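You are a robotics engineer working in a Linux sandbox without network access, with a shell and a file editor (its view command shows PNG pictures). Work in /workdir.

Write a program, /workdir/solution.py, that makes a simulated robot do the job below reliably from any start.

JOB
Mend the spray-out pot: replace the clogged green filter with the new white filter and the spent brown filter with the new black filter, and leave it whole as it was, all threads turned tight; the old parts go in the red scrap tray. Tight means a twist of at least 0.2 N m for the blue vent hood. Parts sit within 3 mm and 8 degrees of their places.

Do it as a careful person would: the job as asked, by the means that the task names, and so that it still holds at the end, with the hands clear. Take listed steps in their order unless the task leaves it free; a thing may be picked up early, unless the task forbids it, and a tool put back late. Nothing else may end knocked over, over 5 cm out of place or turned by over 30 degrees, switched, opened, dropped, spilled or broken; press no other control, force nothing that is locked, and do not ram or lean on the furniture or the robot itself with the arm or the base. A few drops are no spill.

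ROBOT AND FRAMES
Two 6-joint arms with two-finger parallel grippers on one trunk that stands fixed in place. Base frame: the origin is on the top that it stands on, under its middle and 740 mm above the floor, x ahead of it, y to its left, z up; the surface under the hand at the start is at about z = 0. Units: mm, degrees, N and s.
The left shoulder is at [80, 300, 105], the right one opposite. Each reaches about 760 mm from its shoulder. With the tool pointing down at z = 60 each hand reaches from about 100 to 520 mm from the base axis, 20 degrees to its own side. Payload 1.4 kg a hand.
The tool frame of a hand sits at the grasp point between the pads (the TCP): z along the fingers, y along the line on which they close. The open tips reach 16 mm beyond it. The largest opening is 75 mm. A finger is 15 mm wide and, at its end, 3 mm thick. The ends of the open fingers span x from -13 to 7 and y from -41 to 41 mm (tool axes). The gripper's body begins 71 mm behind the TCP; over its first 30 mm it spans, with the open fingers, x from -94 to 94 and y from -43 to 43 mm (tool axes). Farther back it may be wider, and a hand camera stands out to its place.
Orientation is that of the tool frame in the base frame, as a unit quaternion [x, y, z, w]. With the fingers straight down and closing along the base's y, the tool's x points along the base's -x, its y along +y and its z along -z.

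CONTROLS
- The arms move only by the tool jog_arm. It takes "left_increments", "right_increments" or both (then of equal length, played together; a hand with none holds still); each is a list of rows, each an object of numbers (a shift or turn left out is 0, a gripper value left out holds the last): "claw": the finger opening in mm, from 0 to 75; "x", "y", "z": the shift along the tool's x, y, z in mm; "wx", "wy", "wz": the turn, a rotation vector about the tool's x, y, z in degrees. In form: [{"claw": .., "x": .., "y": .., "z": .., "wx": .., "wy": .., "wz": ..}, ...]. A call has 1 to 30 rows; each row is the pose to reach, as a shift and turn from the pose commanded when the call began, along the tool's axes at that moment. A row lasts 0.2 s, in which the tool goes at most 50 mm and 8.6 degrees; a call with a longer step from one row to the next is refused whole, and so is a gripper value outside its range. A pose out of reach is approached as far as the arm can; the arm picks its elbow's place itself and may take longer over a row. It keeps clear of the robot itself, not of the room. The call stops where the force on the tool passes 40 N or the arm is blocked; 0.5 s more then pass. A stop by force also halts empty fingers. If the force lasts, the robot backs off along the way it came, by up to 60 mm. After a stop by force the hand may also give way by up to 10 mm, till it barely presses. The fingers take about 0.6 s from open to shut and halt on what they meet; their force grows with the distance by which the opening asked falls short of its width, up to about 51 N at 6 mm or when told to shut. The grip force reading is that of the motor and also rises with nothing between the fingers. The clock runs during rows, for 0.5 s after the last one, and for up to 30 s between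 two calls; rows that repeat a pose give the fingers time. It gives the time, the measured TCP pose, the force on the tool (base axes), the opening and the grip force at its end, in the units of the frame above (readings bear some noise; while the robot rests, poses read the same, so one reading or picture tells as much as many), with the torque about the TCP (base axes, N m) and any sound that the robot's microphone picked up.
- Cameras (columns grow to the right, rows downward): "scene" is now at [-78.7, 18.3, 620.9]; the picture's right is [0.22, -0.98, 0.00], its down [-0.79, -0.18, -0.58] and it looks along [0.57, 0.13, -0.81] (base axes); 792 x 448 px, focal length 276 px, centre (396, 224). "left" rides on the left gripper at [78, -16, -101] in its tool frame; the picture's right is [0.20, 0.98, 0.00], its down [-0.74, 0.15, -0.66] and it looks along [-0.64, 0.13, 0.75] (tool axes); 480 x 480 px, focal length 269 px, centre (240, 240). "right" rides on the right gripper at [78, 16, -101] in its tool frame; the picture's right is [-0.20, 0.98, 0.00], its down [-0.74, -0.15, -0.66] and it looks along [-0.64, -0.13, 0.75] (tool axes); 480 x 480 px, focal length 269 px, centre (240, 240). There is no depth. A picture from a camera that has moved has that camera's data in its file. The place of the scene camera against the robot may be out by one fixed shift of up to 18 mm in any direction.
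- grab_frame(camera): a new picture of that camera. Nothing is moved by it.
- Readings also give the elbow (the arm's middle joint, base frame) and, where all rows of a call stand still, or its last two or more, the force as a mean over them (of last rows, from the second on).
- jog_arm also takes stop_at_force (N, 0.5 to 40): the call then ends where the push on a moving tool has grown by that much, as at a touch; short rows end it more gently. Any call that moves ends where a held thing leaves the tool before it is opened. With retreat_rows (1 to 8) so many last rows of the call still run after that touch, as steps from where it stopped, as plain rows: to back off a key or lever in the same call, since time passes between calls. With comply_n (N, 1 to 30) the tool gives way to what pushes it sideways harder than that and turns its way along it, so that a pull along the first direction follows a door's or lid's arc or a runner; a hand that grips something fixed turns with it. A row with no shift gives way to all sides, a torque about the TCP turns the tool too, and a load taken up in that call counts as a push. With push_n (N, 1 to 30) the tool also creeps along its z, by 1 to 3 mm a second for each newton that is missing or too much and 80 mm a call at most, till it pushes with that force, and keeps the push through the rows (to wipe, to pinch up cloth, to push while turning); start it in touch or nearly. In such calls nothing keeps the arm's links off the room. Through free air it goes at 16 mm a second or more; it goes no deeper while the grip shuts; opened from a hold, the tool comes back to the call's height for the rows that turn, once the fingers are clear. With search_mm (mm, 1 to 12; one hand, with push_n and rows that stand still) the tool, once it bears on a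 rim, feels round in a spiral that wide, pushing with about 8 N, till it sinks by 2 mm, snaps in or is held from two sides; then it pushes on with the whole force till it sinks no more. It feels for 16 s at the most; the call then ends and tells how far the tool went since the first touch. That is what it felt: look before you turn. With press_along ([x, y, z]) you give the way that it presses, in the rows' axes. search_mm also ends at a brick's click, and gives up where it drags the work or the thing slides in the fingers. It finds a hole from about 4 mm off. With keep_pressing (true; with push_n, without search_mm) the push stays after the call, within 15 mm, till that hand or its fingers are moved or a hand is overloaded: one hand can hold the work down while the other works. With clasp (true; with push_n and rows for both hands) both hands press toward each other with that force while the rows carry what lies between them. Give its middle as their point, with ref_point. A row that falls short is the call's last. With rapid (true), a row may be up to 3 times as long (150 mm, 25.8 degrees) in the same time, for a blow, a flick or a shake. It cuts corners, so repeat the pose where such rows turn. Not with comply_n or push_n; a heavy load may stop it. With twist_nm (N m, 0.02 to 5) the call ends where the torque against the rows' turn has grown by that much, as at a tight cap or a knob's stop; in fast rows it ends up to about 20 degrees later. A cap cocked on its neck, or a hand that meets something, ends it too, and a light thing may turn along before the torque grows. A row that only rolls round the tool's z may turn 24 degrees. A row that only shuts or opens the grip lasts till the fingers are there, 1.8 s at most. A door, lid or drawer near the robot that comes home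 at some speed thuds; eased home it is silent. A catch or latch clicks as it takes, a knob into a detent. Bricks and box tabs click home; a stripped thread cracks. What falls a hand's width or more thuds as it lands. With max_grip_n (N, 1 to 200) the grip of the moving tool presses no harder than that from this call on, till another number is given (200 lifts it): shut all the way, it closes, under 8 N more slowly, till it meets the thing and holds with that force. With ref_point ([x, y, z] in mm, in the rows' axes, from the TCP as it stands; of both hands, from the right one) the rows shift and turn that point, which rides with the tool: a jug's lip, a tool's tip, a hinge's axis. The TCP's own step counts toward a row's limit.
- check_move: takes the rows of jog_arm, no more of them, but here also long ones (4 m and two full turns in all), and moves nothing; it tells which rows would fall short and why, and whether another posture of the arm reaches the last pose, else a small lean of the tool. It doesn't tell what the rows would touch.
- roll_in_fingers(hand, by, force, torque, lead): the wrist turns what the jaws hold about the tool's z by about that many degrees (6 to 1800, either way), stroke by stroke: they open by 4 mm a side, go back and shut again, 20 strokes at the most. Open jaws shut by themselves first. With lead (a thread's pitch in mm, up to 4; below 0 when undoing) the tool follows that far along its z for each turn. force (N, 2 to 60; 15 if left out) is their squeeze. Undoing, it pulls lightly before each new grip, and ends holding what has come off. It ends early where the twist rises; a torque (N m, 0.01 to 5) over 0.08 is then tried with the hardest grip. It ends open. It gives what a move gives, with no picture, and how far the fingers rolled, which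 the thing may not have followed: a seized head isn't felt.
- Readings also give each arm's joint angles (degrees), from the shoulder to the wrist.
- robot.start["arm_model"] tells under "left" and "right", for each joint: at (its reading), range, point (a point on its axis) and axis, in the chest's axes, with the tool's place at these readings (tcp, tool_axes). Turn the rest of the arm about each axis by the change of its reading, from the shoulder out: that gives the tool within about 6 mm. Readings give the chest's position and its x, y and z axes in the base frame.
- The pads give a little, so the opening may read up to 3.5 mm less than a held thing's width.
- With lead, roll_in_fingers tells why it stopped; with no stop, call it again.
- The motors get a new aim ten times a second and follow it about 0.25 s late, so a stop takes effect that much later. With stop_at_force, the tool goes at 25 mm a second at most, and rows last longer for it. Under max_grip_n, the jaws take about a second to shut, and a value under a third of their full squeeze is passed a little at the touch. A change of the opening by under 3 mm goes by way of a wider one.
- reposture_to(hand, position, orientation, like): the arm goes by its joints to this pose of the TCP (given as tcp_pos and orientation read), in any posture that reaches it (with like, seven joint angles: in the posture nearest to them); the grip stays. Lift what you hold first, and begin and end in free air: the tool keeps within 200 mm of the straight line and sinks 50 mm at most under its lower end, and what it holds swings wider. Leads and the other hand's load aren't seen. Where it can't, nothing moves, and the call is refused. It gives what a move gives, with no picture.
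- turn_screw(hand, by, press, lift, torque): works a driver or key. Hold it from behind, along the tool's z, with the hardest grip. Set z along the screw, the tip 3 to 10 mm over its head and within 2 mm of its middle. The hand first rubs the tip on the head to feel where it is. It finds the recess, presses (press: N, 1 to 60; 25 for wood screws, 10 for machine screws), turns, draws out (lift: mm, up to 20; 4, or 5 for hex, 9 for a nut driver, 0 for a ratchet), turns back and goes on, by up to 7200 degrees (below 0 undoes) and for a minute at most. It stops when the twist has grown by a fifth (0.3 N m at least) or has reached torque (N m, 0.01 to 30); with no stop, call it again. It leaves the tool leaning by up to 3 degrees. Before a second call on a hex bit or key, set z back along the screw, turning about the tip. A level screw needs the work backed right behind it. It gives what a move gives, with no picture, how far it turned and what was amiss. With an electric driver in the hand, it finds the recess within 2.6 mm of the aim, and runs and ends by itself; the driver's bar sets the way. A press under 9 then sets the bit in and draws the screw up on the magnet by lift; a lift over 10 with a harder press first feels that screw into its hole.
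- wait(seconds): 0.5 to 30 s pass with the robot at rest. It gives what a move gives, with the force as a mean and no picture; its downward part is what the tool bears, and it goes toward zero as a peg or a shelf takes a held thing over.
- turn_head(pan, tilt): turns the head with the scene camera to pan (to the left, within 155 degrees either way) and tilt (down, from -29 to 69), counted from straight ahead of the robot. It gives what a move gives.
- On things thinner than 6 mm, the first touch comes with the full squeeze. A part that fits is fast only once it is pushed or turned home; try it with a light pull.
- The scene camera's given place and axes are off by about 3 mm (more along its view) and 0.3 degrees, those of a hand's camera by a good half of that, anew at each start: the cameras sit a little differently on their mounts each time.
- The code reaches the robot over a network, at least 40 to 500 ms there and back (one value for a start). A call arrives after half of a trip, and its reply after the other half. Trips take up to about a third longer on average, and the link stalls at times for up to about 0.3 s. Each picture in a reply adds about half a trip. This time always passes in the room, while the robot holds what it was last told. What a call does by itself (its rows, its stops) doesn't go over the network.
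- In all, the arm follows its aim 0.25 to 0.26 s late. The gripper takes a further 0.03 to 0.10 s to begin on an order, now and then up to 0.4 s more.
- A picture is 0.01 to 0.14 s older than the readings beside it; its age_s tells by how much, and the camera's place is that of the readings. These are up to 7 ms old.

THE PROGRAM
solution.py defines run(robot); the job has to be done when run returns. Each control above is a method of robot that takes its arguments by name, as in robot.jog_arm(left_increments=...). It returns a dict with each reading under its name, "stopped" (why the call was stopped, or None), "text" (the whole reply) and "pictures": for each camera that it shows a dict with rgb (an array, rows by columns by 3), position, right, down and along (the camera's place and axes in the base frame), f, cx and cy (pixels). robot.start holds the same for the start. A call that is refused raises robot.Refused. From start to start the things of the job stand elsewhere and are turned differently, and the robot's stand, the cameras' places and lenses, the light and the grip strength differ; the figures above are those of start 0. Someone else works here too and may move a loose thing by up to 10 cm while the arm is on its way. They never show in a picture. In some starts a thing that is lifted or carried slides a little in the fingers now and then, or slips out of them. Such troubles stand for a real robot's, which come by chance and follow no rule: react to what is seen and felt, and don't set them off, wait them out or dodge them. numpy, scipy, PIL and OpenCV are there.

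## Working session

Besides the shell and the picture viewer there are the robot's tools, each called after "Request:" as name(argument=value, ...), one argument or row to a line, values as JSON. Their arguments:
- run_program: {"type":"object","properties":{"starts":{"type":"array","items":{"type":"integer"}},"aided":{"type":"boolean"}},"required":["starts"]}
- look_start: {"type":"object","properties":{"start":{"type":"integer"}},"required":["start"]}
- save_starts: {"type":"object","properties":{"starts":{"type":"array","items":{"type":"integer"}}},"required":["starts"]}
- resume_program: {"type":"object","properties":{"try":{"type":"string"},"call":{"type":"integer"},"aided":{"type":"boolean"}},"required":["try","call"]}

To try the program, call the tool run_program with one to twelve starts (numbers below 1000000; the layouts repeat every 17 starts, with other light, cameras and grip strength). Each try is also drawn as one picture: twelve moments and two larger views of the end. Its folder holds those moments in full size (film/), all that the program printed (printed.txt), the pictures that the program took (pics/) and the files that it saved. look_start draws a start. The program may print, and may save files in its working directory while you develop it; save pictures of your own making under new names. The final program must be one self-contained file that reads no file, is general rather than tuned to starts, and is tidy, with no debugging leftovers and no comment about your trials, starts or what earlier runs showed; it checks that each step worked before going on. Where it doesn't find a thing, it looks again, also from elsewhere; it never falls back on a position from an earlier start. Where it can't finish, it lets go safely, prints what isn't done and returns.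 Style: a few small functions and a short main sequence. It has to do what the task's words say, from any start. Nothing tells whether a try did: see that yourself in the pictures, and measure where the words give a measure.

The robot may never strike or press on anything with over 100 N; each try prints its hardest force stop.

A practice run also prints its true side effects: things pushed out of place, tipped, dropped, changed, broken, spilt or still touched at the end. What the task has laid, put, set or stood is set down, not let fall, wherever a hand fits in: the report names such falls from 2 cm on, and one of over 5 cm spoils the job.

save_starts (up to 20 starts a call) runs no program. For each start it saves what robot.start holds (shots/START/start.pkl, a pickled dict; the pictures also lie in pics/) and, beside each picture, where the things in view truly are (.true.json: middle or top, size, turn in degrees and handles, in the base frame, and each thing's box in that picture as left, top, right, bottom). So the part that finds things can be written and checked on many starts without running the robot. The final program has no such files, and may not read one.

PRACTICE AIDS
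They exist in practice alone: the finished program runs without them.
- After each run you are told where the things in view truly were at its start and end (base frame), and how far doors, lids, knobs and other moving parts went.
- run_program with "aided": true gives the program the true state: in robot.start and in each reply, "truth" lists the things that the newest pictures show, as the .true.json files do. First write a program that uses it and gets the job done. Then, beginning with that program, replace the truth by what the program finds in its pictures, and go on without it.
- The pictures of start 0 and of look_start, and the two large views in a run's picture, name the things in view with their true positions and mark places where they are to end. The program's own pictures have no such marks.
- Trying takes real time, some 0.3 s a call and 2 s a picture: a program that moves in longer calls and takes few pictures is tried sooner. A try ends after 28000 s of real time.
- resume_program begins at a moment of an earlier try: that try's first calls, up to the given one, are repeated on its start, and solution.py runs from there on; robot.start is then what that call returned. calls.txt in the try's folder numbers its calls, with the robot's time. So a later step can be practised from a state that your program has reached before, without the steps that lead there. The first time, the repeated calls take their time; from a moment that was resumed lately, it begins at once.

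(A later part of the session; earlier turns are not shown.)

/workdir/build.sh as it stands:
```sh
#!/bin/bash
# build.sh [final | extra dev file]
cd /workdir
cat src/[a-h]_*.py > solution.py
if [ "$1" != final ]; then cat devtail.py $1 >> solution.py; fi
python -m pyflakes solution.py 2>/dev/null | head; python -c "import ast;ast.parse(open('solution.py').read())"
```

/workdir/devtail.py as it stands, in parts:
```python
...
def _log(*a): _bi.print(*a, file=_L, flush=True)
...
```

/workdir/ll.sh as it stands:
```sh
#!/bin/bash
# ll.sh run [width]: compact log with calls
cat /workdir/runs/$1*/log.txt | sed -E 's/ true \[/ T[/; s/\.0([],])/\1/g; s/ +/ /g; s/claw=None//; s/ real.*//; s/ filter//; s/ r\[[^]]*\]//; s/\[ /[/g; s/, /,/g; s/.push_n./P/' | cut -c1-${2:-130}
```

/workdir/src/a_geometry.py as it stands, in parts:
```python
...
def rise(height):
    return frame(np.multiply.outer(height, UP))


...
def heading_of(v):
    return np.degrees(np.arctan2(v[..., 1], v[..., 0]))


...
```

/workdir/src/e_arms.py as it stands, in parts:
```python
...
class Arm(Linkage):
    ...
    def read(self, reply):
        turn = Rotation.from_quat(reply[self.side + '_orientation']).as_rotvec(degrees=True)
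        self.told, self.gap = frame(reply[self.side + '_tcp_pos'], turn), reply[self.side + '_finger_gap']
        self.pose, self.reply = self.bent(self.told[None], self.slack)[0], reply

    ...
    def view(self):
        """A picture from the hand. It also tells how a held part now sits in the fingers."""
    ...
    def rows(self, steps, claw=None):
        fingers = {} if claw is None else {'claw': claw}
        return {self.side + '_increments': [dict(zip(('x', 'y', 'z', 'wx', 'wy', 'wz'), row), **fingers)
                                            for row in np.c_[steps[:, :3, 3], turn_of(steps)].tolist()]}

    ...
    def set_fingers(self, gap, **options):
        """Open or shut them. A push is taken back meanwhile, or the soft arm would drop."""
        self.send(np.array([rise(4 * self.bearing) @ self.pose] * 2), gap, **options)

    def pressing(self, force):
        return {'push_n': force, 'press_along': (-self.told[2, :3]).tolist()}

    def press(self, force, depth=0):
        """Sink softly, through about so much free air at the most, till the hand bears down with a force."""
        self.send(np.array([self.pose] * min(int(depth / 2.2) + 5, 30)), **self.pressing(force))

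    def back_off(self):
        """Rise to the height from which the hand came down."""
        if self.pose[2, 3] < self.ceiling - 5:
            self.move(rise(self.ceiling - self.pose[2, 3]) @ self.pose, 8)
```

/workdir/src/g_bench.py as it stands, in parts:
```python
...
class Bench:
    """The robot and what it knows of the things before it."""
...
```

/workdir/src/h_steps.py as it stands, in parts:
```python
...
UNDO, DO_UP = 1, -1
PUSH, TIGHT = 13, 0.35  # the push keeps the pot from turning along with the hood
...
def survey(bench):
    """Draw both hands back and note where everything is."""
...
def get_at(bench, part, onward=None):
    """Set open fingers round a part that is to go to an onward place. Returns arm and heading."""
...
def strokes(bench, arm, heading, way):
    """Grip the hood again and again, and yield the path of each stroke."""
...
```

```bash
cd /workdir; ./ll.sh 017_start4 170 | sed -n 262,400p | grep -v "^ v.* held"
```

```text
 held hood at [-2.4 0.1 -1.3] lean 23.2 side 0.2
 v55 #197 pot m=0.51 [357.2 -49.4 106.9] t[-0.8 0.4] h-92 T[337,-14,71] yaw -89.0 tilt 0
 slack right [0. 0.3 -0.6 -2.7 1.8 -1.8] pot [357.9 -48.5 106.7] t[-0.6 0.3] h-92
== put_on_post ['hood'] #198
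 #199 t315 r n1  p[353.5 -51.6 197.1] e[-0.7 -0.5 -1.1] F[4.2,4.1,2] T[0,0.1,0.01] g56.5 
 held hood at [-1.8 0.1 -1.5] lean 23.3 side 0.1
 v56 #200 pot m=0.46 [358.2 -48. 106.2] t[-0. -1.1] h-84 T[337,-14,71] yaw -89.0 tilt 0
 #201 t317 r n1  p[353. -51.2 186.8] e[-0.1 0. 0.3] F[4.8,2.2,3.2] T[-0.03,0.08,0.02] g56.5 
 held hood at [-1.8 -0.1 -1.1] lean 23.5 side 0.0
 v57 #202 pot m=0.52 [358.1 -48.3 106.7] t[0.9 -1.7] h-83 T[337,-14,71] yaw -89.0 tilt 0
 #203 t318 r n1  p[351.9 -52.5 181.3] e[-0. 0.2 -1. ] F[3.7,2.9,2.1] T[0.01,0.06,-0.05] g56.5 
 #204 t323 r n22  {P: 4} p[351.9 -52.3 177.9] e[-0. 0.2 -3.4] F[-0.5,-0.5,5.2] T[-0.06,0.11,0.02] g56.5 
 #205 t324 r n2  p[353.2 -52.2 195.4] e[1.7 0.8 -2.8] F[-2.7,-2.8,-2.9] T[0.04,-0.05,-0.01] g56.5 
 held hood at [-2.1 0. -1.4] lean 23.5 side 0.1
 v58 #206 pot m=0.52 [359. -48.6 106.8] t[1.2 -2. ] h-82 T[337,-14,71] yaw -89.0 tilt 0
 #207 t325 r n1  p[351.8 -54.9 186.2] e[-0.5 -1.3 -0.7] F[0.6,1.8,0.6] T[-0.04,0.01,-0.03] g56.5 
 held hood at [-1.9 -0. -1.4] lean 23.5 side -0.1
 v59 #208 pot m=0.48 [359.1 -49.6 107.4] t[0.9 -1.3] h-84 T[337,-14,71] yaw -89.0 tilt 0
 #209 t327 r n1  p[352.8 -53.6 182.7] e[-0.7 0.4 -0. ] F[3.9,3.4,2.9] T[-0.04,0.03,0.03] g56.5 
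 #210 t332 r n22  {P: 4} p[353.2 -54. 146.2] e[0.4 -0.3 -36.5] F[1.2,0.7,4.7] T[-0.14,0.05,-0.06] g56.5 
 #211 t332 r n2 claw=75 p[354.9 -52.6 150.4] e[1.7 1.4 0.2] F[-2.1,-2.4,-2.8] T[0.01,-0.01,0] g74.5 
 #212 t334 r n7  p[355.1 -52.7 204.8] e[0.2 -0.1 -0.4] F[-3.5,-2.2,-3.1] T[0.02,-0.05,-0.02] g74.5 
 v60 #213 hood m=0.69 [358.5 -49. 106.6] t[-0. 0.8] h13 T[341,-50,128] yaw 39.0 tilt 2
 v60 #213 hood m=0.69 [358.5 -49. 106.6] t[-0. 0.8] h13 T[341,-50,128] yaw 39.0 tilt 2
 v60 #213 pot m=0.44 [358.6 -49. 109. ] t[-0.2 0.5] h-87 T[337,-14,71] yaw -89.0 tilt 0
 #215 t336 r n1 claw=75 p[356.4 -50.9 209.3] e[0.4 0.5 0.2] F[-3.6,-2.3,-4.1] T[0,-0.06,0] g74.5 
 approach right lean 24 heading 40 rel 0 to [358.5 -49. 106.6]
 v61 #216 hood m=0.68 [358.8 -49.5 106. ] t[-0.4 0.8] h13 T[341,-50,128] yaw 39.0 tilt 2
 v61 #216 pot m=0.46 [358.8 -49.4 108.7] t[-0.3 0.5] h-87 T[337,-14,71] yaw -89.0 tilt 0
 slack right [-0. 0.4 -0.6 -2.9 1.8 -1.9] pot [359.5 -49. 108.3] t[-0.2 0.4] h-87
 #218 t339 r n4  p[355. -52.3 164.8] e[-2.2 -1.1 -1.4] F[3.6,2.9,1.9] T[-0.02,0.07,0.02] g74.5 
 v62 #219 hood m=0.71 [357.5 -49.4 106.2] t[-0. 0.4] h13 T[341,-50,128] yaw 39.0 tilt 2
 v62 #219 pot m=0.47 [357.5 -49.4 106.8] t[0.5 -1.1] h-86 T[337,-14,71] yaw -89.0 tilt 0
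 #220 t340 r n2  p[355. -51.5 147.3] e[0.2 0.4 0.6] F[4.2,2.7,3.2] T[-0.04,0.06,-0.01] g74.5 
 v63 #221 hood m=0.71 [356.4 -48.7 105.9] t[0. 0.6] h13 T[341,-50,128] yaw 39.0 tilt 2
 v63 #221 pot m=0.38 [356.4 -48.7 110.9] t[0. 0.6] h-86 T[337,-14,71] yaw -89.0 tilt 0
 #222 t342 r n1  p[354.3 -52. 145.6] e[0.5 -0.8 -0.8] F[2.8,3.2,0.8] T[0.02,0.06,-0.01] g74.5 
 v64 #223 hood m=0.70 [357. -48.4 106.4] t[0.1 0.7] h13 T[341,-50,128] yaw 39.0 tilt 2
 #224 t344 r n8  p[355.3 -47.2 148.6] e[1.8 0.9 1.7] F[-3.6,-3.3,-2.9] T[0.05,0.01,0.04] g74.5 
 v65 #225 hood m=0.67 [358.3 -47.7 106. ] t[-0. -0.2] h13 T[341,-50,128] yaw 39.0 tilt 2
 #226 t348 r n16  p[357.4 -51.7 146.9] e[-0.4 -0.1 0.5] F[-3.3,-1.9,-2] T[-0.01,-0.03,-0.03] g74.5 
 v66 #227 hood m=0.74 [357. -51.6 104.9] t[-1. 1.1] h13 T[341,-50,128] yaw 39.0 tilt 2
 #228 t349 r n1  p[357.3 -54.6 145.1] e[-0.2 0.2 -0.4] F[-4.1,-2.1,-2.7] T[0,-0.02,-0.03] g74.5 
 v67 #229 hood m=0.75 [357. -52.1 104.2] t[-1.2 1.3] h13 T[341,-50,128] yaw 39.0 tilt 2
 #230 t351 r n2 claw=0 {'max_grip_n': 35} p[356.7 -54.4 145.2] e[-0.5 0.2 0.1] F[-1.5,-1.3,-0.2] T[-0.01,0,-0.01] g56.3 
 #231 t353 r n5  {P: 13} p[355.4 -55.6 143.4] e[-1.4 -1.2 -1.8] F[-0.8,-0.2,15] T[-0.2,-0.74,-0.04] g56.3 
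 #232 t358 r n23  {P: 13,'twist_nm': 0.35} p[351.4 -48.2 141.7] e[-3. -0.5 -4.1] F[-4.8,-5.1,16.7] T[0.8,-0.19,0.07] g56.3 
 #233 t359 r n2 claw=75 p[353.5 -47.7 137.9] e[2.1 0.6 -7.8] F[-1.8,-3.1,-0.8] T[0.02,0.07,0.03] g75.1 
 #234 t363 r n16  p[360. -53.8 145.7] e[2.5 1.3 0.9] F[-3.7,-2.7,-2.1] T[-0.04,-0.05,-0.07] g75.1 
 #235 t364 r n1  p[357.5 -55.6 144.5] e[-0.1 -0.4 -0.3] F[-4.5,-3,-2.3] T[-0.03,-0.05,-0.02] g75.1 
 v68 #236 hood m=0.72 [354.6 -52. 103. ] t[-0.4 -1. ] h13 T[338,-51,127] yaw -52.0 tilt 0
 #237 t365 r n1  p[352.6 -55.3 142.6] e[-0.9 0.4 -0.9] F[4.7,1.8,1.8] T[0,0.06,-0.01] g75.1 
 v69 #238 hood m=0.75 [353.1 -50.9 103.7] t[-0.3 -1.1] h13 T[338,-51,127] yaw -52.0 tilt 0
 #239 t367 r n2 claw=0 {'max_grip_n': 35} p[352.6 -55.2 141.9] e[-0. 0.1 -0.7] F[-3.5,-1.5,0.3] T[0.16,-0.25,-0.06] g57.1 
 #240 t369 r n5  {P: 13} p[352. -55. 140.3] e[-0.6 0.2 -1.6] F[-0.5,-2.9,11.5] T[-0.08,0.41,0.06] g57.1 
 #241 t378 r n23  {P: 13,'twist_nm': 0.35} p[349.7 -47.9 139.4] e[0.9 -0.8 -5.7] F[-1.1,-4,17.4] T[0.6,0.07,0.07] g57.1 
 #242 t379 r n2 claw=75 p[349.6 -47.3 135.5] e[-0.2 0.6 -7.9] F[-0.6,0.4,0.8] T[-0.02,0,0.01] g75.1 
 #243 t383 r n16  p[352.7 -54.2 143.7] e[0.7 0.4 -0.5] F[-3.8,-2,-1.8] T[-0.04,-0.05,-0.03] g75.1 
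 #244 t383 r n1  p[350.8 -55.1 143.8] e[-1.2 -0.5 -0.4] F[4.2,2.7,1.7] T[0.01,0.03,-0.06] g75.1 
 v70 #245 hood m=0.76 [353.7 -51.1 102.9] t[-0.2 -1.1] h13 T[338,-51,126] yaw -142.0 tilt 0
 #246 t385 r n2 claw=0 {'max_grip_n': 35} p[352.2 -55.3 143. ] e[1.4 -0.2 -0.8] F[5,2.8,2.1] T[-0.15,0.39,0.07] g56.3 
 #247 t387 r n5  {P: 13} p[352. -54.4 141. ] e[-0.2 0.9 -2. ] F[2.9,-3.3,17.1] T[-0.04,0.51,0.08] g56.3 
 #248 t388 r n23  {P: 13,'twist_nm': 0.35} p[352.2 -54.9 142.1] e[2.7 -7.5 -2.3] F[-2.1,-0.9,1.5] T[-0.21,0.25,0.07] g56.3 stopped in row 3 (right hand): the torque grew 
 STOP stopped in row 3 (right hand): the torque grew by the amount asked; the commanded pose is now the measured one stopped in row 3 (right hand): the torque grew by the
 #249 t389 r n2 claw=75 p[353.9 -54.9 142. ] e[1.7 0.1 -0.1] F[-3.7,-1.2,-1.6] T[0.01,-0.01,0.04] g75.1 
 #250 t390 r n1  p[351.5 -55.6 143.5] e[-1.1 -0.8 0.1] F[-4.7,-1.9,-1.6] T[-0.01,-0.08,-0.07] g75.1 
 #251 t390 r n1  p[351.6 -53.4 142.3] e[-1. 1.4 -1.1] F[2.9,2.4,2.1] T[0,0.07,0] g75.1 
 v71 #252 hood m=0.74 [353.3 -50.8 103.1] t[-0.2 -1. ] h11 T[338,-51,126] yaw -144.0 tilt 0
 #253 t392 r n2 claw=0 {'max_grip_n': 35} p[352. -53.7 142.3] e[0.4 -0.3 -0. ] F[-0.7,-0.9,-0.7] T[0,0.24,0.06] g56.3 
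 #254 t394 r n5  {P: 13} p[352. -53.1 140.5] e[0. 0.6 -1.7] F[-0.4,-3.6,11.6] T[-0.08,0.33,-0.03] g56.3 
 #255 t395 r n23  {P: 13,'twist_nm': 0.35} p[353.9 -54.3 141.5] e[4.8 -7.2 -3.1] F[-5.8,-3.3,-0.2] T[0.26,-0.46,-0.08] g56.3 stopped in row 3 (right hand): the torque gre
 STOP stopped in row 3 (right hand): the torque grew by the amount asked; the commanded pose is now the measured one stopped in row 3 (right hand): the torque grew by the
 #256 t396 r n2 claw=75 p[354.1 -54. 140.9] e[0.2 0.3 -0.6] F[-1.7,-1.1,-0.4] T[-0.01,-0.02,0] g75.1 
 #257 t398 r n8  p[347.7 -52.5 142.3] e[-1.8 0.7 -1.3] F[1.3,0.6,1] T[-0.02,0.04,0.02] g75.1 
 v72 #258 hood m=0.72 [354.6 -48.9 104.4] t[0.8 -1.5] h9 T[338,-51,126] yaw -146.0 tilt 0
 v72 #258 pot m=0.54 [354.5 -48.8 108.2] t[1. -1.7] h-93 T[338,-14,71] yaw -89.0 tilt 0
 #259 t401 r n9  p[349.6 -52. 210.1] e[1.8 0.5 1.9] F[-3.5,-3.3,-3.5] T[0.04,-0.01,-0.01] g75.1 
== take_off_hood [] #259
== unscrew [] #259
 #261 t402 r n1 claw=75 p[350.5 -51.1 206.1] e[-0.7 0.3 -0.9] F[-3.5,-4.1,-4.2] T[0.02,-0.05,0.02] g75.1 
 approach right lean 20 heading 40 rel 0 to [354.6 -48.9 104.4]
 v73 #262 hood m=0.68 [357. -48.9 103.4] t[0.4 -1.5] h8 T[338,-51,126] yaw -146.0 tilt 0
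 v73 #262 pot m=0.55 [356.9 -48.9 106.8] t[0.6 -1.4] h-93 T[338,-14,71] yaw -89.0 tilt 0
 slack right [-0. 0.4 -0.5 -2.7 1.7 -2. ] pot [355.8 -49.4 106.7] t[0.6 -1.3] h-93
 #264 t405 r n4  p[349.4 -52.5 162.9] e[-2.8 -0.7 -1. ] F[3.1,2.2,1.7] T[-0.03,0.02,0.01] g75.1 
 v74 #265 hood m=0.68 [354.9 -50.4 103.1] t[0.5 -1.4] h8 T[338,-51,126] yaw -146.0 tilt 0
 v74 #265 pot m=0.52 [354.8 -50.3 106.9] t[0.7 -1.6] h-93 T[338,-14,71] yaw -89.0 tilt 0
 #266 t406 r n2  p[352.4 -52.4 143.4] e[0.7 0.2 -0.3] F[3.5,3.4,1.8] T[-0.02,0.08,-0.07] g75.1 
 v75 #267 hood m=0.72 [355.2 -51.4 103. ] t[0.5 -1.5] h8 T[338,-51,126] yaw -146.0 tilt 0
 v75 #267 pot m=0.55 [355.1 -51.3 106.6] t[0.8 -1.6] h-93 T[338,-14,71] yaw -89.0 tilt 0
 #268 t408 r n1  p[352.9 -52.6 144.7] e[1. 1.2 1.1] F[-3.2,-2.1,-3.6] T[0.05,-0.02,-0.02] g75.1 
 v76 #269 hood m=0.71 [354.8 -51. 103.5] t[0.4 -1.4] h9 T[338,-51,126] yaw -146.0 tilt 0
 #270 t410 r n8  p[354. -56. 144.8] e[0.5 -1.8 0.6] F[-3.3,-2.8,-1.9] T[0.02,0,-0.03] g75.1 
 v77 #271 hood m=0.73 [354.1 -52.1 102.9] t[-0.3 -1. ] h9 T[338,-51,126] yaw -146.0 tilt 0
 #272 t414 r n16  p[350.2 -51.2 144.1] e[-0.2 0.5 0.6] F[-2,-4.3,-1.7] T[0.02,-0.03,0.06] g75.1 
 v78 #273 hood m=0.66 [354.9 -49.1 103.1] t[0.3 -2. ] h8 T[338,-51,126] yaw -146.0 tilt 0
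 #274 t415 r n1  p[350.3 -50. 142.3] e[-0.1 -0.9 -1.5] F[3.8,3.7,1.4] T[0,0.07,0.08] g75.1 
 v79 #275 hood m=0.66 [354.9 -49.4 102.8] t[0.5 -2.4] h8 T[338,-51,126] yaw -146.0 tilt 0
 #276 t417 r n2 claw=0 {'max_grip_n': 35} p[351.4 -50. 142.2] e[1.1 0.1 -0.1] F[-2.9,-3,0.5] T[0.23,-0.19,-0.03] g57.1 
 #277 t419 r n5  {P: 13} p[351.3 -50.5 140.6] e[-0.1 -0.5 -1.6] F[-0.8,0.1,14.9] T[-0.32,0.1,-0.02] g57.1 
 #278 t424 r n23  {P: 13} p[351.9 -54.5 139.8] e[-1. 0.9 -3.4] F[0.6,-0.3,17.3] T[-0.12,-0.03,-0.04] g57.1 
 #279 t425 r n2 claw=75 p[351.9 -53.7 136.1] e[0. 0.8 -7.7] F[-2.9,-2.6,-1.4] T[0.03,0,0] g75.1 
 #280 t429 r n16  p[351.6 -50.3 143.2] e[1.4 -0.8 -0.1] F[-3.5,-3.2,-2.2] T[0.04,0,0.01] g75.1 
 #281 t430 r n1  p[349.4 -49.6 141.8] e[-0.7 -0. -1.5] F[2.5,2,0.7] T[0,0.01,0.03] g75.1 
 v80 #282 hood m=0.66 [355.2 -49. 104.8] t[0.7 -2.2] h8 T[338,-51,127] yaw -57.0 tilt 0
 #283 t431 r n1  p[351. -48.6 145.9] e[0.4 0.7 0.6] F[-2.1,-2,-2.2] T[0.02,-0.01,0.04] g75.1 
 v81 #284 hood m=0.66 [355.5 -48.9 104.2] t[0.7 -2.1] h8 T[338,-51,127] yaw -57.0 tilt 0
 #285 t433 r n2 claw=0 {'max_grip_n': 35} p[350.4 -49.3 145.4] e[-0.6 -0.7 -0.5] F[3.7,4.7,2.3] T[-0.32,0.24,-0.05] g56.5 
 #286 t436 r n16  p[352.9 -56. 145.1] e[-0.8 -1. 0.5] F[-4.5,-3,0.2] T[0.28,-0.42,-0.06] g56.5 
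 #287 t438 r n2 claw=75 p[353.2 -56.2 145.2] e[0.3 -0.1 0.1] F[-3.3,-1.8,-1] T[-0.05,-0.01,-0.06] g74.5 
 #288 t442 r n16  p[351.9 -47.4 145.9] e[1. 1.8 1.1] F[-0.6,-0.3,-0.8] T[-0.04,-0.03,0.02] g74.5 
 #289 t442 r n1  p[349.9 -49.4 142.5] e[-1.1 -0.2 -2.3] F[3.5,2.6,1.4] T[-0.05,0.03,0.04] g74.5 
 v82 #290 hood m=0.66 [354.7 -50.2 105.3] t[0.6 -2.2] h7 T[338,-52,127] yaw 33.0 tilt 0
 #291 t443 r n1  p[351. -49.3 146. ] e[0.9 1.1 0. ] F[1.4,0.9,-1.7] T[0.05,0.03,0.02] g74.5 
 v83 #292 hood m=0.68 [355.8 -51.4 106.2] t[0.6 -2.2] h7 T[338,-52,127] yaw 33.0 tilt 0
 #293 t445 r n2 claw=0 {'max_grip_n': 35} p[351.1 -50.2 146.4] e[0.1 -0.9 0.5] F[0.8,-1.5,0.4] T[0.01,0.02,0.08] g56.8 
 #294 t449 r n16  p[354. -58.1 148.4] e[0.2 -0.7 1.9] F[-3.2,-3.5,-2.7] T[0.02,-0.07,0.06] g56.8 
 #295 t450 r n2 claw=75 p[354.2 -58.2 148.5] e[0.2 -0.1 0.1] F[-0.1,-0.4,-0.1] T[0.01,0.03,0] g74.8 
 #296 t454 r n16  p[350.9 -49.9 145.5] e[-0.3 1.6 -1.2] F[-3,-4.1,-2.2] T[0.04,-0.06,0.04] g74.8 
 #297 t455 r n1  p[351.9 -50.7 146.3] e[0.8 0.8 -0.4] F[2.1,1.7,1.8] T[0.04,0.02,0.04] g74.8 
 v84 #298 hood m=0.67 [355.8 -52.1 106.3] t[2.3 -0.8] h7 T[340,-54,128] yaw 122.0 tilt 2
 #299 t456 r n1  p[353.1 -54.6 147.1] e[0.9 -1.1 0.2] F[2.5,2.5,0.6] T[0.05,-0.04,0.03] g74.8 
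 v85 #300 hood m=0.66 [356.9 -53.3 106. ] t[2.3 -0.6] h6 T[340,-54,128] yaw 122.0 tilt 2
 #301 t458 r n2 claw=0 {'max_grip_n': 35} p[352.6 -54.6 147. ] e[-0.5 -0.1 -0.1] F[1.4,1.2,0.3] T[0.02,-0.04,0.04] g56.8 
 #302 t461 r n16  p[355. -60.5 147.7] e[-1.1 -0. 1.2] F[-4.2,-2.3,-0.8] T[-0.01,-0.03,-0.06] g56.8 
 #303 t463 r n2 claw=75 p[355.2 -60.5 147.8] e[0.2 0. 0.1] F[-1.9,-2,-1.7] T[0.03,0.02,-0.01] g74.8 
 #304 t466 r n16  p[353.3 -54.6 146.7] e[-0.1 0.1 0.1] F[-3.8,-3,-1.6] T[0.01,0.03,0.05] g74.8 
 #305 t467 r n1  p[353. -56. 144.6] e[-0.4 -1.3 -2. ] F[3.1,3.6,1.3] T[0.01,0.04,-0.01] g74.8 
 v86 #306 hood m=0.65 [357. -53.6 106.2] t[2.4 -0.9] h6 T[340,-55,128] yaw -148.0 tilt 2
 #307 t469 r n2 claw=0 {'max_grip_n': 35} p[353.8 -55.3 145.9] e[0.8 0.7 1.3] F[1.5,2.3,3.2] T[-0.06,0.02,-0.02] g56.8 
 #308 t473 r n16  p[355.5 -59.6 147.5] e[-0.5 1.4 0.8] F[-0.1,0.9,-0.8] T[0.01,-0.05,-0.05] g56.8 
 #309 t474 r n2 claw=75 p[355.5 -59.2 147.8] e[-0. 0.3 0.3] F[-3.4,-2.3,-2.4] T[0.04,-0.01,-0.01] g74.8 
 #310 t478 r n16  p[353.8 -56.9 146.2] e[0.5 -1.8 -0.6] F[-2.8,-3.4,-1.8] T[0.06,0.02,0.05] g74.8 
 #311 t478 r n1  p[352.6 -55.8 145.2] e[-0.7 -0.7 -1.6] F[1.7,2.9,-0.4] T[-0.01,-0.02,-0.02] g74.8 
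 v87 #312 hood m=0.66 [357.4 -53.6 106.3] t[2.3 -0.6] h6 T[340,-55,128] yaw -59.0 tilt 2
```

```bash
cd /workdir; ls runs/017_start4 | head -20; ls runs/017_start4/* | head -30; cat runs/017_start4/printed.txt; tail -5 runs/017_start4/calls.txt | cut -c1-300; cat shots/4/pics/*scene*.true.json | head -c 3000
```

```text
calls.txt
film
film.png
log.txt
ov
pics
printed.txt
solution.py
runs/017_start4/calls.txt
runs/017_start4/film.png
runs/017_start4/log.txt
runs/017_start4/printed.txt
runs/017_start4/solution.py

runs/017_start4/film:
00_0s.png
01_38s.png
02_65s.png
03_100s.png
04_125s.png
05_178s.png
06_221s.png
07_311s.png
08_389s.png
09_534s.png
10_626s.png
11_732s.png

runs/017_start4/ov:
002.jpg
002.pkl
003.jpg
003.pkl
004.jpg
004.pkl
005.jpg
005.pkl
006.jpg
the hood does not run down its thread
The pot is mended.
464 724.8 s jog_arm
465 724.9 s grab_frame
466 727.8 s jog_arm
467 728.7 s jog_arm
468 731.5 s jog_arm
{"time_s": 0.0, "things": [{"name": "spray-out pot", "centre": [338.0, -11.0, 71.0], "size": [172.0, 132.0, 142.0], "yaw": -93.0, "tilt": 0, "foot_top_z": [0.0, 142.0], "box": [369, 155, 454, 234]}, {"name": "white filter", "centre": [220.0, -6.0, 8.0], "size": [45.0, 45.0, 16.0], "yaw": 33.0, "tilt": 0, "foot_top_z": [0.0, 16.0], "box": [397, 243, 420, 267]}, {"name": "black filter", "centre": [272.0, 343.0, 8.0], "size": [45.0, 45.0, 16.0], "yaw": 1.0, "tilt": 0, "foot_top_z": [0.0, 16.0], "box": [229, 213, 254, 235]}, {"name": "blue vent hood", "centre": [337.0, -48.0, 121.0], "size": [58.0, 58.0, 46.0], "yaw": -93.0, "tilt": 0, "foot_top_z": [98.0, 144.0], "box": [419, 152, 453, 192]}, {"name": "scrap tray", "top": [289.0, -247.0, 4.0], "size": [164.0, 134.0], "yaw": -86.0}, {"name": "red scrap tray", "centre": [289.0, -247.0, 11.0], "size": [170.0,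 140.0, 22.0], "yaw": -86.0, "tilt": 0, "foot_top_z": [0.0, 22.0], "box": [481, 199, 580, 263]}, {"name": "filter board", "centre": [301.0, 190.0, 7.0], "size": [170.0, 130.0, 14.0], "yaw": -91.0, "tilt": 0, "foot_top_z": [0.0, 14.0], "box": [270, 189, 361, 247]}, {"name": "spray-out pot leaflet", "centre": [582.0, -57.0, 133.0], "size": [420.0, 193.0, 265.0], "yaw": -89.0, "tilt": 0, "foot_top_z": [0.0, 265.0], "box": [339, 4, 554, 160]}]}
```

```bash
cd /workdir; ./ll.sh 017_start2 190 | grep -v "^ STOP" | tail -42; cat o1.txt | head -30; cat o2.txt | head -20
```

```text
 #252 t454 l n23  {P: 13,'twist_nm': 0.35} p[94. 137.9 137.1] e[1.7 1.1 -3.7] F[-3.6,4.9,11.6] T[-0.27,-0.51,0.12] g56.3 
 #253 t456 l n2 claw=75 p[93.1 136.8 138. ] e[-0.9 -1.1 -3.1] F[-0.5,1.2,-2.1] T[-0.02,-0.03,0.03] g75.0 
 #254 t460 l n16  p[86.5 135.9 141.8] e[-1. 0.1 0. ] F[0.7,0.6,-0.4] T[0.02,-0.02,-0.03] g75.0 
 #255 t461 l n1  p[87.4 137.3 142.1] e[-0.1 1.5 0.3] F[2,-1,1.3] T[0.04,0.01,-0.02] g75.0 
 v70 #256 hood m=0.72 [89.8 133.9 100.2] t[-0.2 -0.1] h-81 T[107,144,124] yaw -148.0 tilt 0
 #257 t463 l n2 claw=0 {'max_grip_n': 35} p[86.9 135.8 141.7] e[-0.5 -1.5 -0.4] F[0.7,0.1,2.3] T[-0.15,0.37,-0.1] g57.2 
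 #258 t465 l n5  {P: 13} p[87.7 135.8 139.3] e[0.8 -0. -2.4] F[-0.8,3,11.9] T[-0.26,0.1,-0.09] g57.2 
 #259 t473 l n23  {P: 13,'twist_nm': 0.35} p[93.1 137.3 136.1] e[1.1 0.5 -3.9] F[-2.2,3.3,13.9] T[0.14,-0.31,0.09] g57.2 
 #260 t474 l n2 claw=75 p[92.1 137.4 136. ] e[-1. 0.1 -4.1] F[2,-1.9,1.1] T[0.02,0.02,-0.06] g75.0 
 #261 t478 l n16  p[87.1 135.5 142.2] e[-0.2 -0.3 1.3] F[1.7,-1.9,1.7] T[-0.01,0.02,-0.05] g75.0 
 #262 t479 l n1  p[86.8 136.9 140.4] e[-0.4 1. -0.5] F[1.4,-1.4,2] T[0.03,0.04,-0.06] g75.0 
 v71 #263 hood m=0.71 [90.3 134.2 99.5] t[-0.3 -0.2] h-80 T[107,144,123] yaw 122.0 tilt 0
 #264 t482 l n2 claw=0 {'max_grip_n': 35} p[87.4 136.9 140.3] e[0.7 0.1 -0.2] F[-2.8,-1.3,-0.2] T[0.52,-0.22,0.05] g56.3 
 #265 t483 l n5  {P: 13} p[86.6 136.3 137.8] e[-0.8 -0.6 -2.5] F[0.1,2.9,7.8] T[-0.05,0.04,-0.05] g56.3 
 #266 t491 l n23  {P: 13,'twist_nm': 0.35} p[93.5 137.6 134.4] e[1.2 0.6 -4.8] F[-4.3,3.3,10.4] T[-0.21,-0.69,0.13] g56.3 
 #267 t492 l n2 claw=75 p[92.7 137.6 135.7] e[-0.9 -0. -2.7] F[-0.1,1.2,-1.8] T[-0.02,0.02,-0.02] g75.0 
 #268 t496 l n16  p[87.4 136. 140.1] e[-0.2 -0.1 -0.1] F[0.8,2,-2.2] T[0.04,0.02,-0.07] g75.0 
 #269 t497 l n1  p[87.8 137. 140. ] e[0.2 0.9 -0.2] F[0.9,0.2,0] T[0.05,0.07,-0.01] g75.0 
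 v72 #270 hood m=0.71 [89.8 133.9 98.8] t[-0.3 -0.2] h-81 T[107,144,122] yaw 32.0 tilt 0
 #271 t499 l n2 claw=0 {'max_grip_n': 35} p[87.1 135.9 139.7] e[-0.7 -1.1 -0.3] F[1.8,0.6,-0.6] T[-0.09,0.14,-0.07] g57.2 
 #272 t501 l n5  {P: 13} p[88. 136.3 137.4] e[0.9 0.5 -2.3] F[-2.7,1,13.4] T[0.28,0.06,0.01] g57.2 
 #273 t508 l n23  {P: 13,'twist_nm': 0.35} p[92.6 137.2 135.7] e[0.7 0.4 -2.8] F[-2.9,2,6.3] T[-0.06,-0.63,0.05] g57.2 stopped in row 22 (left hand): the torque grew by the amount asked; the
 #274 t509 l n2 claw=75 p[93.3 137.1 134.6] e[0.7 -0.1 -1.1] F[-0.4,1.3,1.6] T[0,0.01,-0.03] g75.0 
 #275 t513 l n14  p[86.4 135.1 138.8] e[-0.7 -0.8 -0.7] F[1.5,-1.5,0.6] T[0,0.01,-0.02] g75.0 
 #276 t514 l n1  p[87. 137.2 140.6] e[-0.1 1.4 1.1] F[-0.2,-0.4,1.8] T[0.04,0,-0.01] g75.0 
 v73 #277 hood m=0.71 [90. 133.6 98.1] t[-0.3 -0.3] h-72 T[107,144,121] yaw -49.0 tilt 0
 #278 t516 l n2 claw=0 {'max_grip_n': 35} p[87. 136.1 140.1] e[-0. -1.1 -0.5] F[-0.2,0.2,-0.3] T[0.13,-0.26,0.07] g57.0 
 #279 t518 l n5  {P: 13} p[86.8 136.4 137.9] e[-0.2 0.3 -2.2] F[-1.9,0.9,15.6] T[0.44,0.04,-0.03] g57.2 
 #280 t521 l n23  {P: 13,'twist_nm': 0.35} p[96. 132.7 138.3] e[3.9 -3.8 0.5] F[2.6,4.5,5.1] T[-0.37,0.37,-0.05] g57.2 stopped in row 9 (left hand): the torque grew by the amount asked; the 
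 #281 t523 l n2 claw=75 p[95.3 132.8 137.6] e[-0.7 0. -0.7] F[0.7,0.4,1.3] T[0.08,0.01,0.03] g75.0 
 #282 t524 l n4  p[90.3 135. 138.6] e[1.1 -1.8 -0.2] F[-0.6,-1.6,1] T[-0.04,-0.05,0.04] g75.0 
 v74 #283 hood m=0.74 [100. 129.9 97.9] t[-0.3 -0.2] h-97 T[117,140,121] yaw -75.0 tilt 0
 v74 #283 pot m=0.63 [100. 130. 105.8] t[-0.4 -0.2] h-172 T[153,146,71] yaw -171.0 tilt 0
 #284 t526 l n1  p[97.9 134.2 137.7] e[-1.3 1.1 -1. ] F[-1.4,-1.3,-0.1] T[-0.01,0,0.01] g75.0 
 v75 #285 hood m=0.67 [100.9 130.4 97.4] t[-0.2 -0.2] h-97 T[117,140,121] yaw -75.0 tilt 0
 v75 #285 pot m=0.66 [100.9 130.5 105.2] t[-0.1 -0.1] h-172 T[153,146,71] yaw -171.0 tilt 0
 #286 t530 l n9  p[98.1 132.8 208. ] e[0.3 -1.4 0.5] F[-0.8,0.2,-3.5] T[-0.04,-0.05,0.01] g75.0 
== free_hands [] #286
 #287 t531 l n2 claw=75 p[98.1 132.7 208.2] e[-0. -0.1 0.3] F[-0.6,1.4,-2.4] T[-0.03,-0.02,0.01] g75.0 
 #288 t534 l n14  p[266.5 302.4 209.6] e[-3.5 2.4 -0.4] F[-1.5,-0.8,-1.3] T[0.03,0.02,0] g75.0 
!!! The pot is mended.
end
 0 | w 0.77  24/-7 z1 f0.34 | b 0.61  -88/-31 z-3 f0.29
 1 | w 0.86  50/24 z1 f0.31 | b 0.61  -117/-73 z10 f0.26
 2 | w 0.80  -8/-25 z0 f0.24 | b 0.57  -122/-55 z-7 f0.26
 3 | w 0.84  37/12 z-4 f0.26 | b 0.57  -83/-21 z6 f0.27
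 4 | w 0.87  53/32 z4 f0.27 | b 0.56  -90/-25 z7 f0.25
 5 | w 0.89  50/28 z3 f0.40 | b 0.56  -95/-50 z7 f0.24
 6 | w 0.78  42/19 z-0 f0.24 | b 0.56  -105/-42 z6 f0.23
 7 | w 0.84  42/21 z-2 f0.24 | b 0.58  -87/-28 z6 f0.30
 8 | w 0.75  -6/-25 z2 f0.29 | b 0.56  -83/-25 z-1 f0.24
 9 | w 0.84  52/33 z-3 f0.31 | b 0.52  -80/-14 z-0 f0.24
10 | w 0.89  49/26 z1 f0.34 | b 0.61  -84/-27 z-1 f0.26
11 | w 0.77  51/30 z1 f0.31 | b 0.54  -86/-28 z-3 f0.28
12 | w 0.76  48/26 z-8 f0.36 | b 0.54  -84/-24 z5 f0.31
13 | w 0.69  -8/-36 z1 f0.33 | b 0.58  -81/-15 z5 f0.31
14 | w 0.74  31/5 z1 f0.41 | b hid f0.27
15 | w 0.89  46/22 z2 f0.33 | b 0.58  -82/-35 z8 f0.30
16 | w 0.86  58/35 z-5 f0.32 | b 0.57  -89/-32 z-2 f0.25
17 | w 0.77  31/-0 z1 f0.30 | b 0.64  -89/-32 z0 f0.27
18 | w 0.78  50/25 z0 f0.32 | b 0.56  -109/-41 z7 f0.23
19 | w 0.73  1/-20 z-1 f0.21 | b 0.55  -120/-61 z-7 f0.26
20 | w 0.87  40/16 z-5 f0.29 | b 0.57  -84/-24 z6 f0.29
21 | w 0.89  53/30 z3 f0.32 | b 0.57  -94/-25 z6 f0.27
22 | w 0.87  53/32 z4 f0.36 | b 0.62  -88/-27 z8 f0.22
23 | w 0.85  49/19 z-3 f0.53 | b 0.57  -86/-28 z6 f0.25
24 | w 0.80  43/23 z-1 f0.27 | b 0.59  -86/-24 z7 f0.30
25 | w 0.75  -3/-28 z1 f0.33 | b 0.56  -82/-25 z-0 f0.27
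26 | w 0.83  49/29 z-4 f0.27 | b 0.54  -82/-32 z-0 f0.27
27 | w 0.88  47/26 z3 f0.26 | b 0.59  -85/-30 z-2 f0.29
28 | w 0.80  50/27 z1 f0.32 | b 0.50  -82/-20 z-3 f0.28
29 | w MISS f0.72 | b 0.48  -78/-15 z4 f0.23
30 | w 0.64  -3/-33 z0 f0.38 | b 0.52  -83/-16 z5 f0.27
31 | w 0.73  7/-19 z1 f0.28 | b hid f0.25
32 | w 0.88  42/20 z2 f0.25 | b 0.53  -81/-19 z7 f0.27
```

```bash
cd /workdir; cat > exp5.py <<'EOF'

def dev_run(robot):
    b = Bench(robot); survey(b)
    arm, heading = get_at(b, b.hood)
    def state(tag):
        arm.view(); T = _N['truth']; R = arm.reply
        _log(f"X {tag} hand {heading_of(-arm.pose[:,0]):.1f} hood {T['blue vent hood']['yaw']} {T['blue vent hood']['centre']} pot {T['spray-out pot']['yaw']} T {R[arm.side+'_ft_torque']} F {R[arm.side+'_wrist_force']}")
    path = next(strokes(b, arm, heading, DO_UP))
    arm.press(PUSH); state('pressed')
    path = rise(arm.pose[2,3] - path[0,2,3]) @ path
    told0 = arm.told
    # rows relative to the last command, so that the twist builds up
    def step(a, b_, **o):
        st = inv(path[a]) @ np.array([path[b_]] * 3)
        arm.read(robot.jog_arm(**arm.rows(st), **arm.pressing(PUSH), **o))
    k = 0
    for _ in range(9):
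        step(k, k + 2); k += 2; state(f'up {k*0.9:.1f}')
    for _ in range(20):
        step(k, k - 2 if k >= 2 else 0) if k >= 2 else None
        if k < 2: break
        k -= 2; state(f'back {k*0.9:.1f}')
    arm.set_fingers(75); arm.back_off()
EOF
./build.sh exp5.py
```

```text
(no output)
```

Request:
run_program(
  starts=[2,4,7],
  aided=true,
)

```text
start 2: the program ran to its end; ended at 79 s after 61 calls; force stops 0; side effects: none; picture: runs/018_start2/film.png
truly, at the start (base frame, mm): spray-out pot middle [146.0, 151.0, 71.0], turned -165.0 degrees; white filter middle [372.0, 370.0, 8.0], turned 135.0 degrees; black filter middle [259.0, 294.0, 17.0], turned 165.0 degrees; blue vent hood middle [110.0, 141.0, 121.0], turned -165.0 degrees; scrap tray top [169.0, -66.0, 4.0], turned -58.0 degrees; red bead middle [268.0, -308.0, 7.0], turned -89.0 degrees; filter board middle [204.0, 353.0, 7.0], turned -87.0 degrees; spray-out pot leaflet middle [476.0, 53.0, 133.0], turned -100.0 degrees; red scrap tray middle [169.0, -66.0, 11.0], turned -58.0 degrees
truly, at the end (base frame, mm): spray-out pot middle [147.0, 149.0, 71.0], turned -168.0 degrees; black filter middle [259.0, 294.0, 17.0], turned 165.0 degrees; blue vent hood middle [111.0, 141.0, 121.0], turned -160.0 degrees; scrap tray top [169.0, -66.0, 4.0], turned -58.0 degrees; red bead middle [268.0, -308.0, 7.0], turned -89.0 degrees; red scrap tray middle [169.0, -66.0, 11.0], turned -58.0 degrees; filter board middle [204.0, 353.0, 7.0], turned -87.0 degrees; spray-out pot leaflet middle [476.0, 53.0, 133.0], turned -100.0 degrees

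start 4: the program ran to its end; ended at 68 s after 61 calls; force stops 0; side effects: none; picture: runs/018_start4/film.png
truly, at the start (base frame, mm): spray-out pot middle [338.0, -11.0, 71.0], turned -93.0 degrees; white filter middle [220.0, -6.0, 8.0], turned 33.0 degrees; black filter middle [272.0, 343.0, 8.0], turned 1.0 degrees; blue vent hood middle [337.0, -48.0, 121.0], turned -93.0 degrees; scrap tray top [289.0, -247.0, 4.0], turned -86.0 degrees; red scrap tray middle [289.0, -247.0, 11.0], turned -86.0 degrees; filter board middle [301.0, 190.0, 7.0], turned -91.0 degrees; spray-out pot leaflet middle [582.0, -57.0, 133.0], turned -89.0 degrees
truly, at the end (base frame, mm): spray-out pot middle [341.0, -10.0, 71.0], turned -99.0 degrees; white filter middle [220.0, -6.0, 8.0], turned 33.0 degrees; black filter middle [272.0, 343.0, 8.0], turned 1.0 degrees; blue vent hood middle [335.0, -47.0, 121.0], turned -92.0 degrees; scrap tray top [289.0, -247.0, 4.0], turned -86.0 degrees; filter board middle [301.0, 190.0, 7.0], turned -91.0 degrees; spray-out pot leaflet middle [582.0, -57.0, 133.0], turned -89.0 degrees; red scrap tray middle [289.0, -247.0, 11.0], turned -86.0 degrees; brass key peg middle [-42.0, -168.0, 11.0], turned -89.0 degrees

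start 7: the program ran to its end; ended at 73 s after 61 calls; force stops 0; side effects: none; picture: runs/018_start7/film.png
truly, at the start (base frame, mm): spray-out pot middle [241.0, 29.0, 71.0], turned -87.0 degrees; white filter middle [274.0, 327.0, 14.0], turned -180.0 degrees; black filter middle [375.0, 272.0, 8.0], turned -38.0 degrees; blue vent hood middle [243.0, -8.0, 121.0], turned -87.0 degrees; scrap tray top [277.0, -256.0, 4.0], turned -101.0 degrees; red scrap tray middle [277.0, -256.0, 11.0], turned -101.0 degrees; filter board middle [241.0, 226.0, 7.0], turned -84.0 degrees; spray-out pot leaflet middle [562.0, 36.0, 133.0], turned -92.0 degrees
truly, at the end (base frame, mm): spray-out pot middle [241.0, 29.0, 71.0], turned -87.0 degrees; white filter middle [274.0, 327.0, 14.0], turned -180.0 degrees; black filter middle [375.0, 272.0, 8.0], turned -38.0 degrees; blue vent hood middle [243.0, -8.0, 121.0], turned -78.0 degrees; scrap tray top [277.0, -256.0, 4.0], turned -101.0 degrees; filter board middle [241.0, 226.0, 7.0], turned -84.0 degrees; red scrap tray middle [277.0, -256.0, 11.0], turned -101.0 degrees; spray-out pot leaflet middle [562.0, 36.0, 133.0], turned -92.0 degrees; brass key peg middle [-42.0, -118.0, 11.0], turned -89.0 degrees
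```

```bash
cd /workdir; for s in 2 4 7; do echo start $s; grep '^X' runs/018_start$s/log.txt | sed -E 's/\.0([],])/\1/g; s/ +/ /g; s/, /,/g'; done
```

```text
start 2
X pressed hand -30.1 hood -165.0 [110,141,121] pot -165.0 T [-0.42,0.01,-0.17] F [0,3.7,2.8]
X up 1.8 hand -30.6 hood -165.0 [110,141,121] pot -165.0 T [-0.26,0.02,0.07] F [-0.3,4.8,8.8]
X up 3.6 hand -31.8 hood -165.0 [110,141,121] pot -165.0 T [-0.1,0.07,0.16] F [-1,4.3,9.6]
X up 5.4 hand -32.2 hood -165.0 [110,141,121] pot -165.0 T [0.15,-0.01,0.46] F [-3.3,4.4,13.9]
X up 7.2 hand -33.0 hood -165.0 [110,141,121] pot -165.0 T [0.51,-0.03,0.67] F [-4.3,1,15.2]
X up 9.0 hand -34.4 hood -165.0 [110,141,121] pot -165.0 T [0.6,0.07,0.69] F [-1.7,0.2,14.5]
X up 10.8 hand -35.6 hood -165.0 [110,141,121] pot -165.0 T [0.58,0.09,0.88] F [-2.2,1.7,17.1]
X up 12.6 hand -38.8 hood -168.0 [111,141,121] pot -168.0 T [0.18,0.07,0.57] F [-2.3,1.6,10.3]
X up 14.4 hand -39.2 hood -168.0 [111,141,121] pot -168.0 T [0.49,-0.14,0.9] F [-4,3.8,13.5]
X up 16.2 hand -40.2 hood -168.0 [111,141,121] pot -168.0 T [0.39,-0.05,0.98] F [-3.5,2.2,9.9]
X back 14.4 hand -40.4 hood -168.0 [111,141,121] pot -168.0 T [0.52,0.05,0.77] F [-0.7,3.6,17.8]
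X back 12.6 hand -40.4 hood -168.0 [111,141,121] pot -168.0 T [-0.11,0.22,0.11] F [0.8,2.7,12.6]
X back 10.8 hand -40.1 hood -168.0 [111,141,121] pot -168.0 T [0.15,0.09,-0.01] F [-1,3.3,12.2]
X back 9.0 hand -40.0 hood -168.0 [111,141,121] pot -168.0 T [-0.04,0.03,-0.25] F [0.3,5.3,14]
X back 7.2 hand -39.1 hood -167.0 [111,141,121] pot -168.0 T [0.22,0.14,-0.41] F [1.1,2.4,18.6]
X back 5.4 hand -37.4 hood -166.0 [111,141,121] pot -168.0 T [0.36,0.13,-0.32] F [-0.1,0.6,17.8]
X back 3.6 hand -35.7 hood -164.0 [111,141,121] pot -168.0 T [0.25,0.1,-0.39] F [0.8,1.4,16.6]
X back 1.8 hand -33.7 hood -162.0 [111,141,121] pot -168.0 T [0.28,0.07,-0.31] F [-0.9,2.2,17.3]
X back 0.0 hand -31.9 hood -161.0 [111,141,121] pot -168.0 T [-0.09,-0.03,-0.38] F [-0.3,2.5,12.5]
start 4
X pressed hand 86.3 hood -93.0 [337,-48,121] pot -93.0 T [0.04,0.06,0] F [-3.3,-2.4,8]
X up 1.8 hand 85.9 hood -93.0 [337,-48,121] pot -93.0 T [0.3,-0.34,0.2] F [-3.6,-4.4,9.9]
X up 3.6 hand 85.8 hood -93.0 [337,-48,121] pot -93.0 T [0.18,0.04,0.45] F [-2.5,-3.4,13]
X up 5.4 hand 85.4 hood -93.0 [337,-48,121] pot -93.0 T [0.05,0.03,0.73] F [0.7,-1.5,15.2]
X up 7.2 hand 84.3 hood -93.0 [337,-48,121] pot -93.0 T [-0.02,0.37,0.89] F [3.3,-1.8,13.2]
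X up 9.0 hand 83.0 hood -94.0 [336,-48,121] pot -94.0 T [-0.06,0.38,1.02] F [2.4,-2.8,16.2]
X up 10.8 hand 81.3 hood -95.0 [336,-48,121] pot -95.0 T [0.14,-0.2,1] F [-2.1,-3.9,13.4]
X up 12.6 hand 79.3 hood -96.0 [335,-48,121] pot -96.0 T [0.11,-0.26,0.94] F [-3,-4,10.1]
X up 14.4 hand 78.1 hood -98.0 [335,-48,121] pot -97.0 T [-0.07,0.12,1.06] F [-1,-3.6,12.9]
X up 16.2 hand 76.5 hood -99.0 [335,-47,121] pot -99.0 T [-0.05,-0.23,0.97] F [-0.9,-1.6,15.2]
X back 14.4 hand 76.4 hood -99.0 [335,-47,121] pot -99.0 T [0.14,-0.68,0.61] F [-5.2,-4.1,9.9]
X back 12.6 hand 76.4 hood -99.0 [335,-47,121] pot -99.0 T [-0.1,-0.19,0.47] F [-0.5,-0.2,17.7]
X back 10.8 hand 76.6 hood -99.0 [335,-47,121] pot -99.0 T [0.07,-0.7,0.1] F [-5.5,-1.4,15.3]
X back 9.0 hand 76.7 hood -99.0 [335,-47,121] pot -99.0 T [-0.24,-0.67,-0.2] F [-6.1,-0.8,14]
X back 7.2 hand 77.5 hood -98.0 [335,-47,121] pot -99.0 T [-0.09,-0.78,-0.3] F [-3.2,-0.7,17.6]
X back 5.4 hand 79.4 hood -96.0 [335,-47,121] pot -99.0 T [-0.05,-0.76,-0.37] F [-5.5,-1.4,15.9]
X back 3.6 hand 81.1 hood -95.0 [335,-47,121] pot -99.0 T [-0.11,-0.8,-0.38] F [-2.6,0.7,15.7]
X back 1.8 hand 82.7 hood -93.0 [335,-47,121] pot -99.0 T [0.11,-0.84,-0.38] F [-4.2,-1.3,15.2]
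X back 0.0 hand 84.0 hood -92.0 [335,-47,121] pot -99.0 T [-0.16,-0.09,-0.39] F [-2.7,-1.5,14]
start 7
X pressed hand 103.7 hood -87.0 [243,-8,121] pot -87.0 T [-0.12,0.03,0.06] F [-2,-4.2,12.4]
X up 1.8 hand 103.7 hood -87.0 [243,-8,121] pot -87.0 T [0,0.08,0.28] F [-1.4,-4.3,10.5]
X up 3.6 hand 103.3 hood -87.0 [243,-8,121] pot -87.0 T [-0.09,0.33,0.56] F [0.3,-3.6,13.9]
X up 5.4 hand 102.6 hood -87.0 [243,-8,121] pot -87.0 T [-0.29,0.3,0.75] F [2.5,-1.2,15.2]
X up 7.2 hand 100.7 hood -87.0 [243,-8,121] pot -87.0 T [-0.32,0.37,0.7] F [2.3,-1.2,14.6]
X up 9.0 hand 98.2 hood -87.0 [243,-8,121] pot -87.0 T [-0.22,0.16,0.56] F [1.2,-1.2,15.7]
X up 10.8 hand 96.5 hood -87.0 [243,-8,121] pot -87.0 T [-0.09,0.13,0.56] F [-1.3,-4.5,11.3]
X up 12.6 hand 95.6 hood -87.0 [243,-8,121] pot -87.0 T [-0.16,0.13,0.67] F [-2,-3.5,13.9]
X up 14.4 hand 93.8 hood -87.0 [243,-8,121] pot -87.0 T [-0.21,0.18,0.73] F [1.6,-1.7,15.2]
X up 16.2 hand 92.0 hood -87.0 [243,-8,121] pot -87.0 T [-0.21,0.31,0.69] F [1.7,-1.6,17.5]
X back 14.4 hand 91.9 hood -87.0 [243,-8,121] pot -87.0 T [0.01,0.03,0.37] F [-0.7,-2.4,14.4]
X back 12.6 hand 92.0 hood -87.0 [243,-8,121] pot -87.0 T [-0.04,-0.04,0.08] F [-3.3,-2.9,11.9]
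X back 10.8 hand 92.2 hood -87.0 [243,-8,121] pot -87.0 T [0.09,-0.2,-0.15] F [-3.1,-3.9,13.8]
X back 9.0 hand 92.7 hood -86.0 [243,-8,121] pot -87.0 T [-0.18,-0.04,-0.41] F [-2.7,-0.8,13.8]
X back 7.2 hand 94.8 hood -84.0 [243,-8,121] pot -87.0 T [-0.26,0.06,-0.33] F [-2,-0.6,18.1]
X back 5.4 hand 96.6 hood -82.0 [243,-8,121] pot -87.0 T [0.1,-0.23,-0.36] F [-4,-3.9,11.8]
X back 3.6 hand 98.0 hood -81.0 [243,-8,121] pot -87.0 T [-0.15,-0.03,-0.41] F [-2.6,-2.5,14.9]
X back 1.8 hand 99.6 hood -80.0 [243,-8,121] pot -87.0 T [-0.11,0.16,-0.37] F [-0.7,-1.3,16]
X back 0.0 hand 101.5 hood -78.0 [243,-8,121] pot -87.0 T [-0.25,0.12,-0.36] F [-2.9,-2.9,15.4]
```

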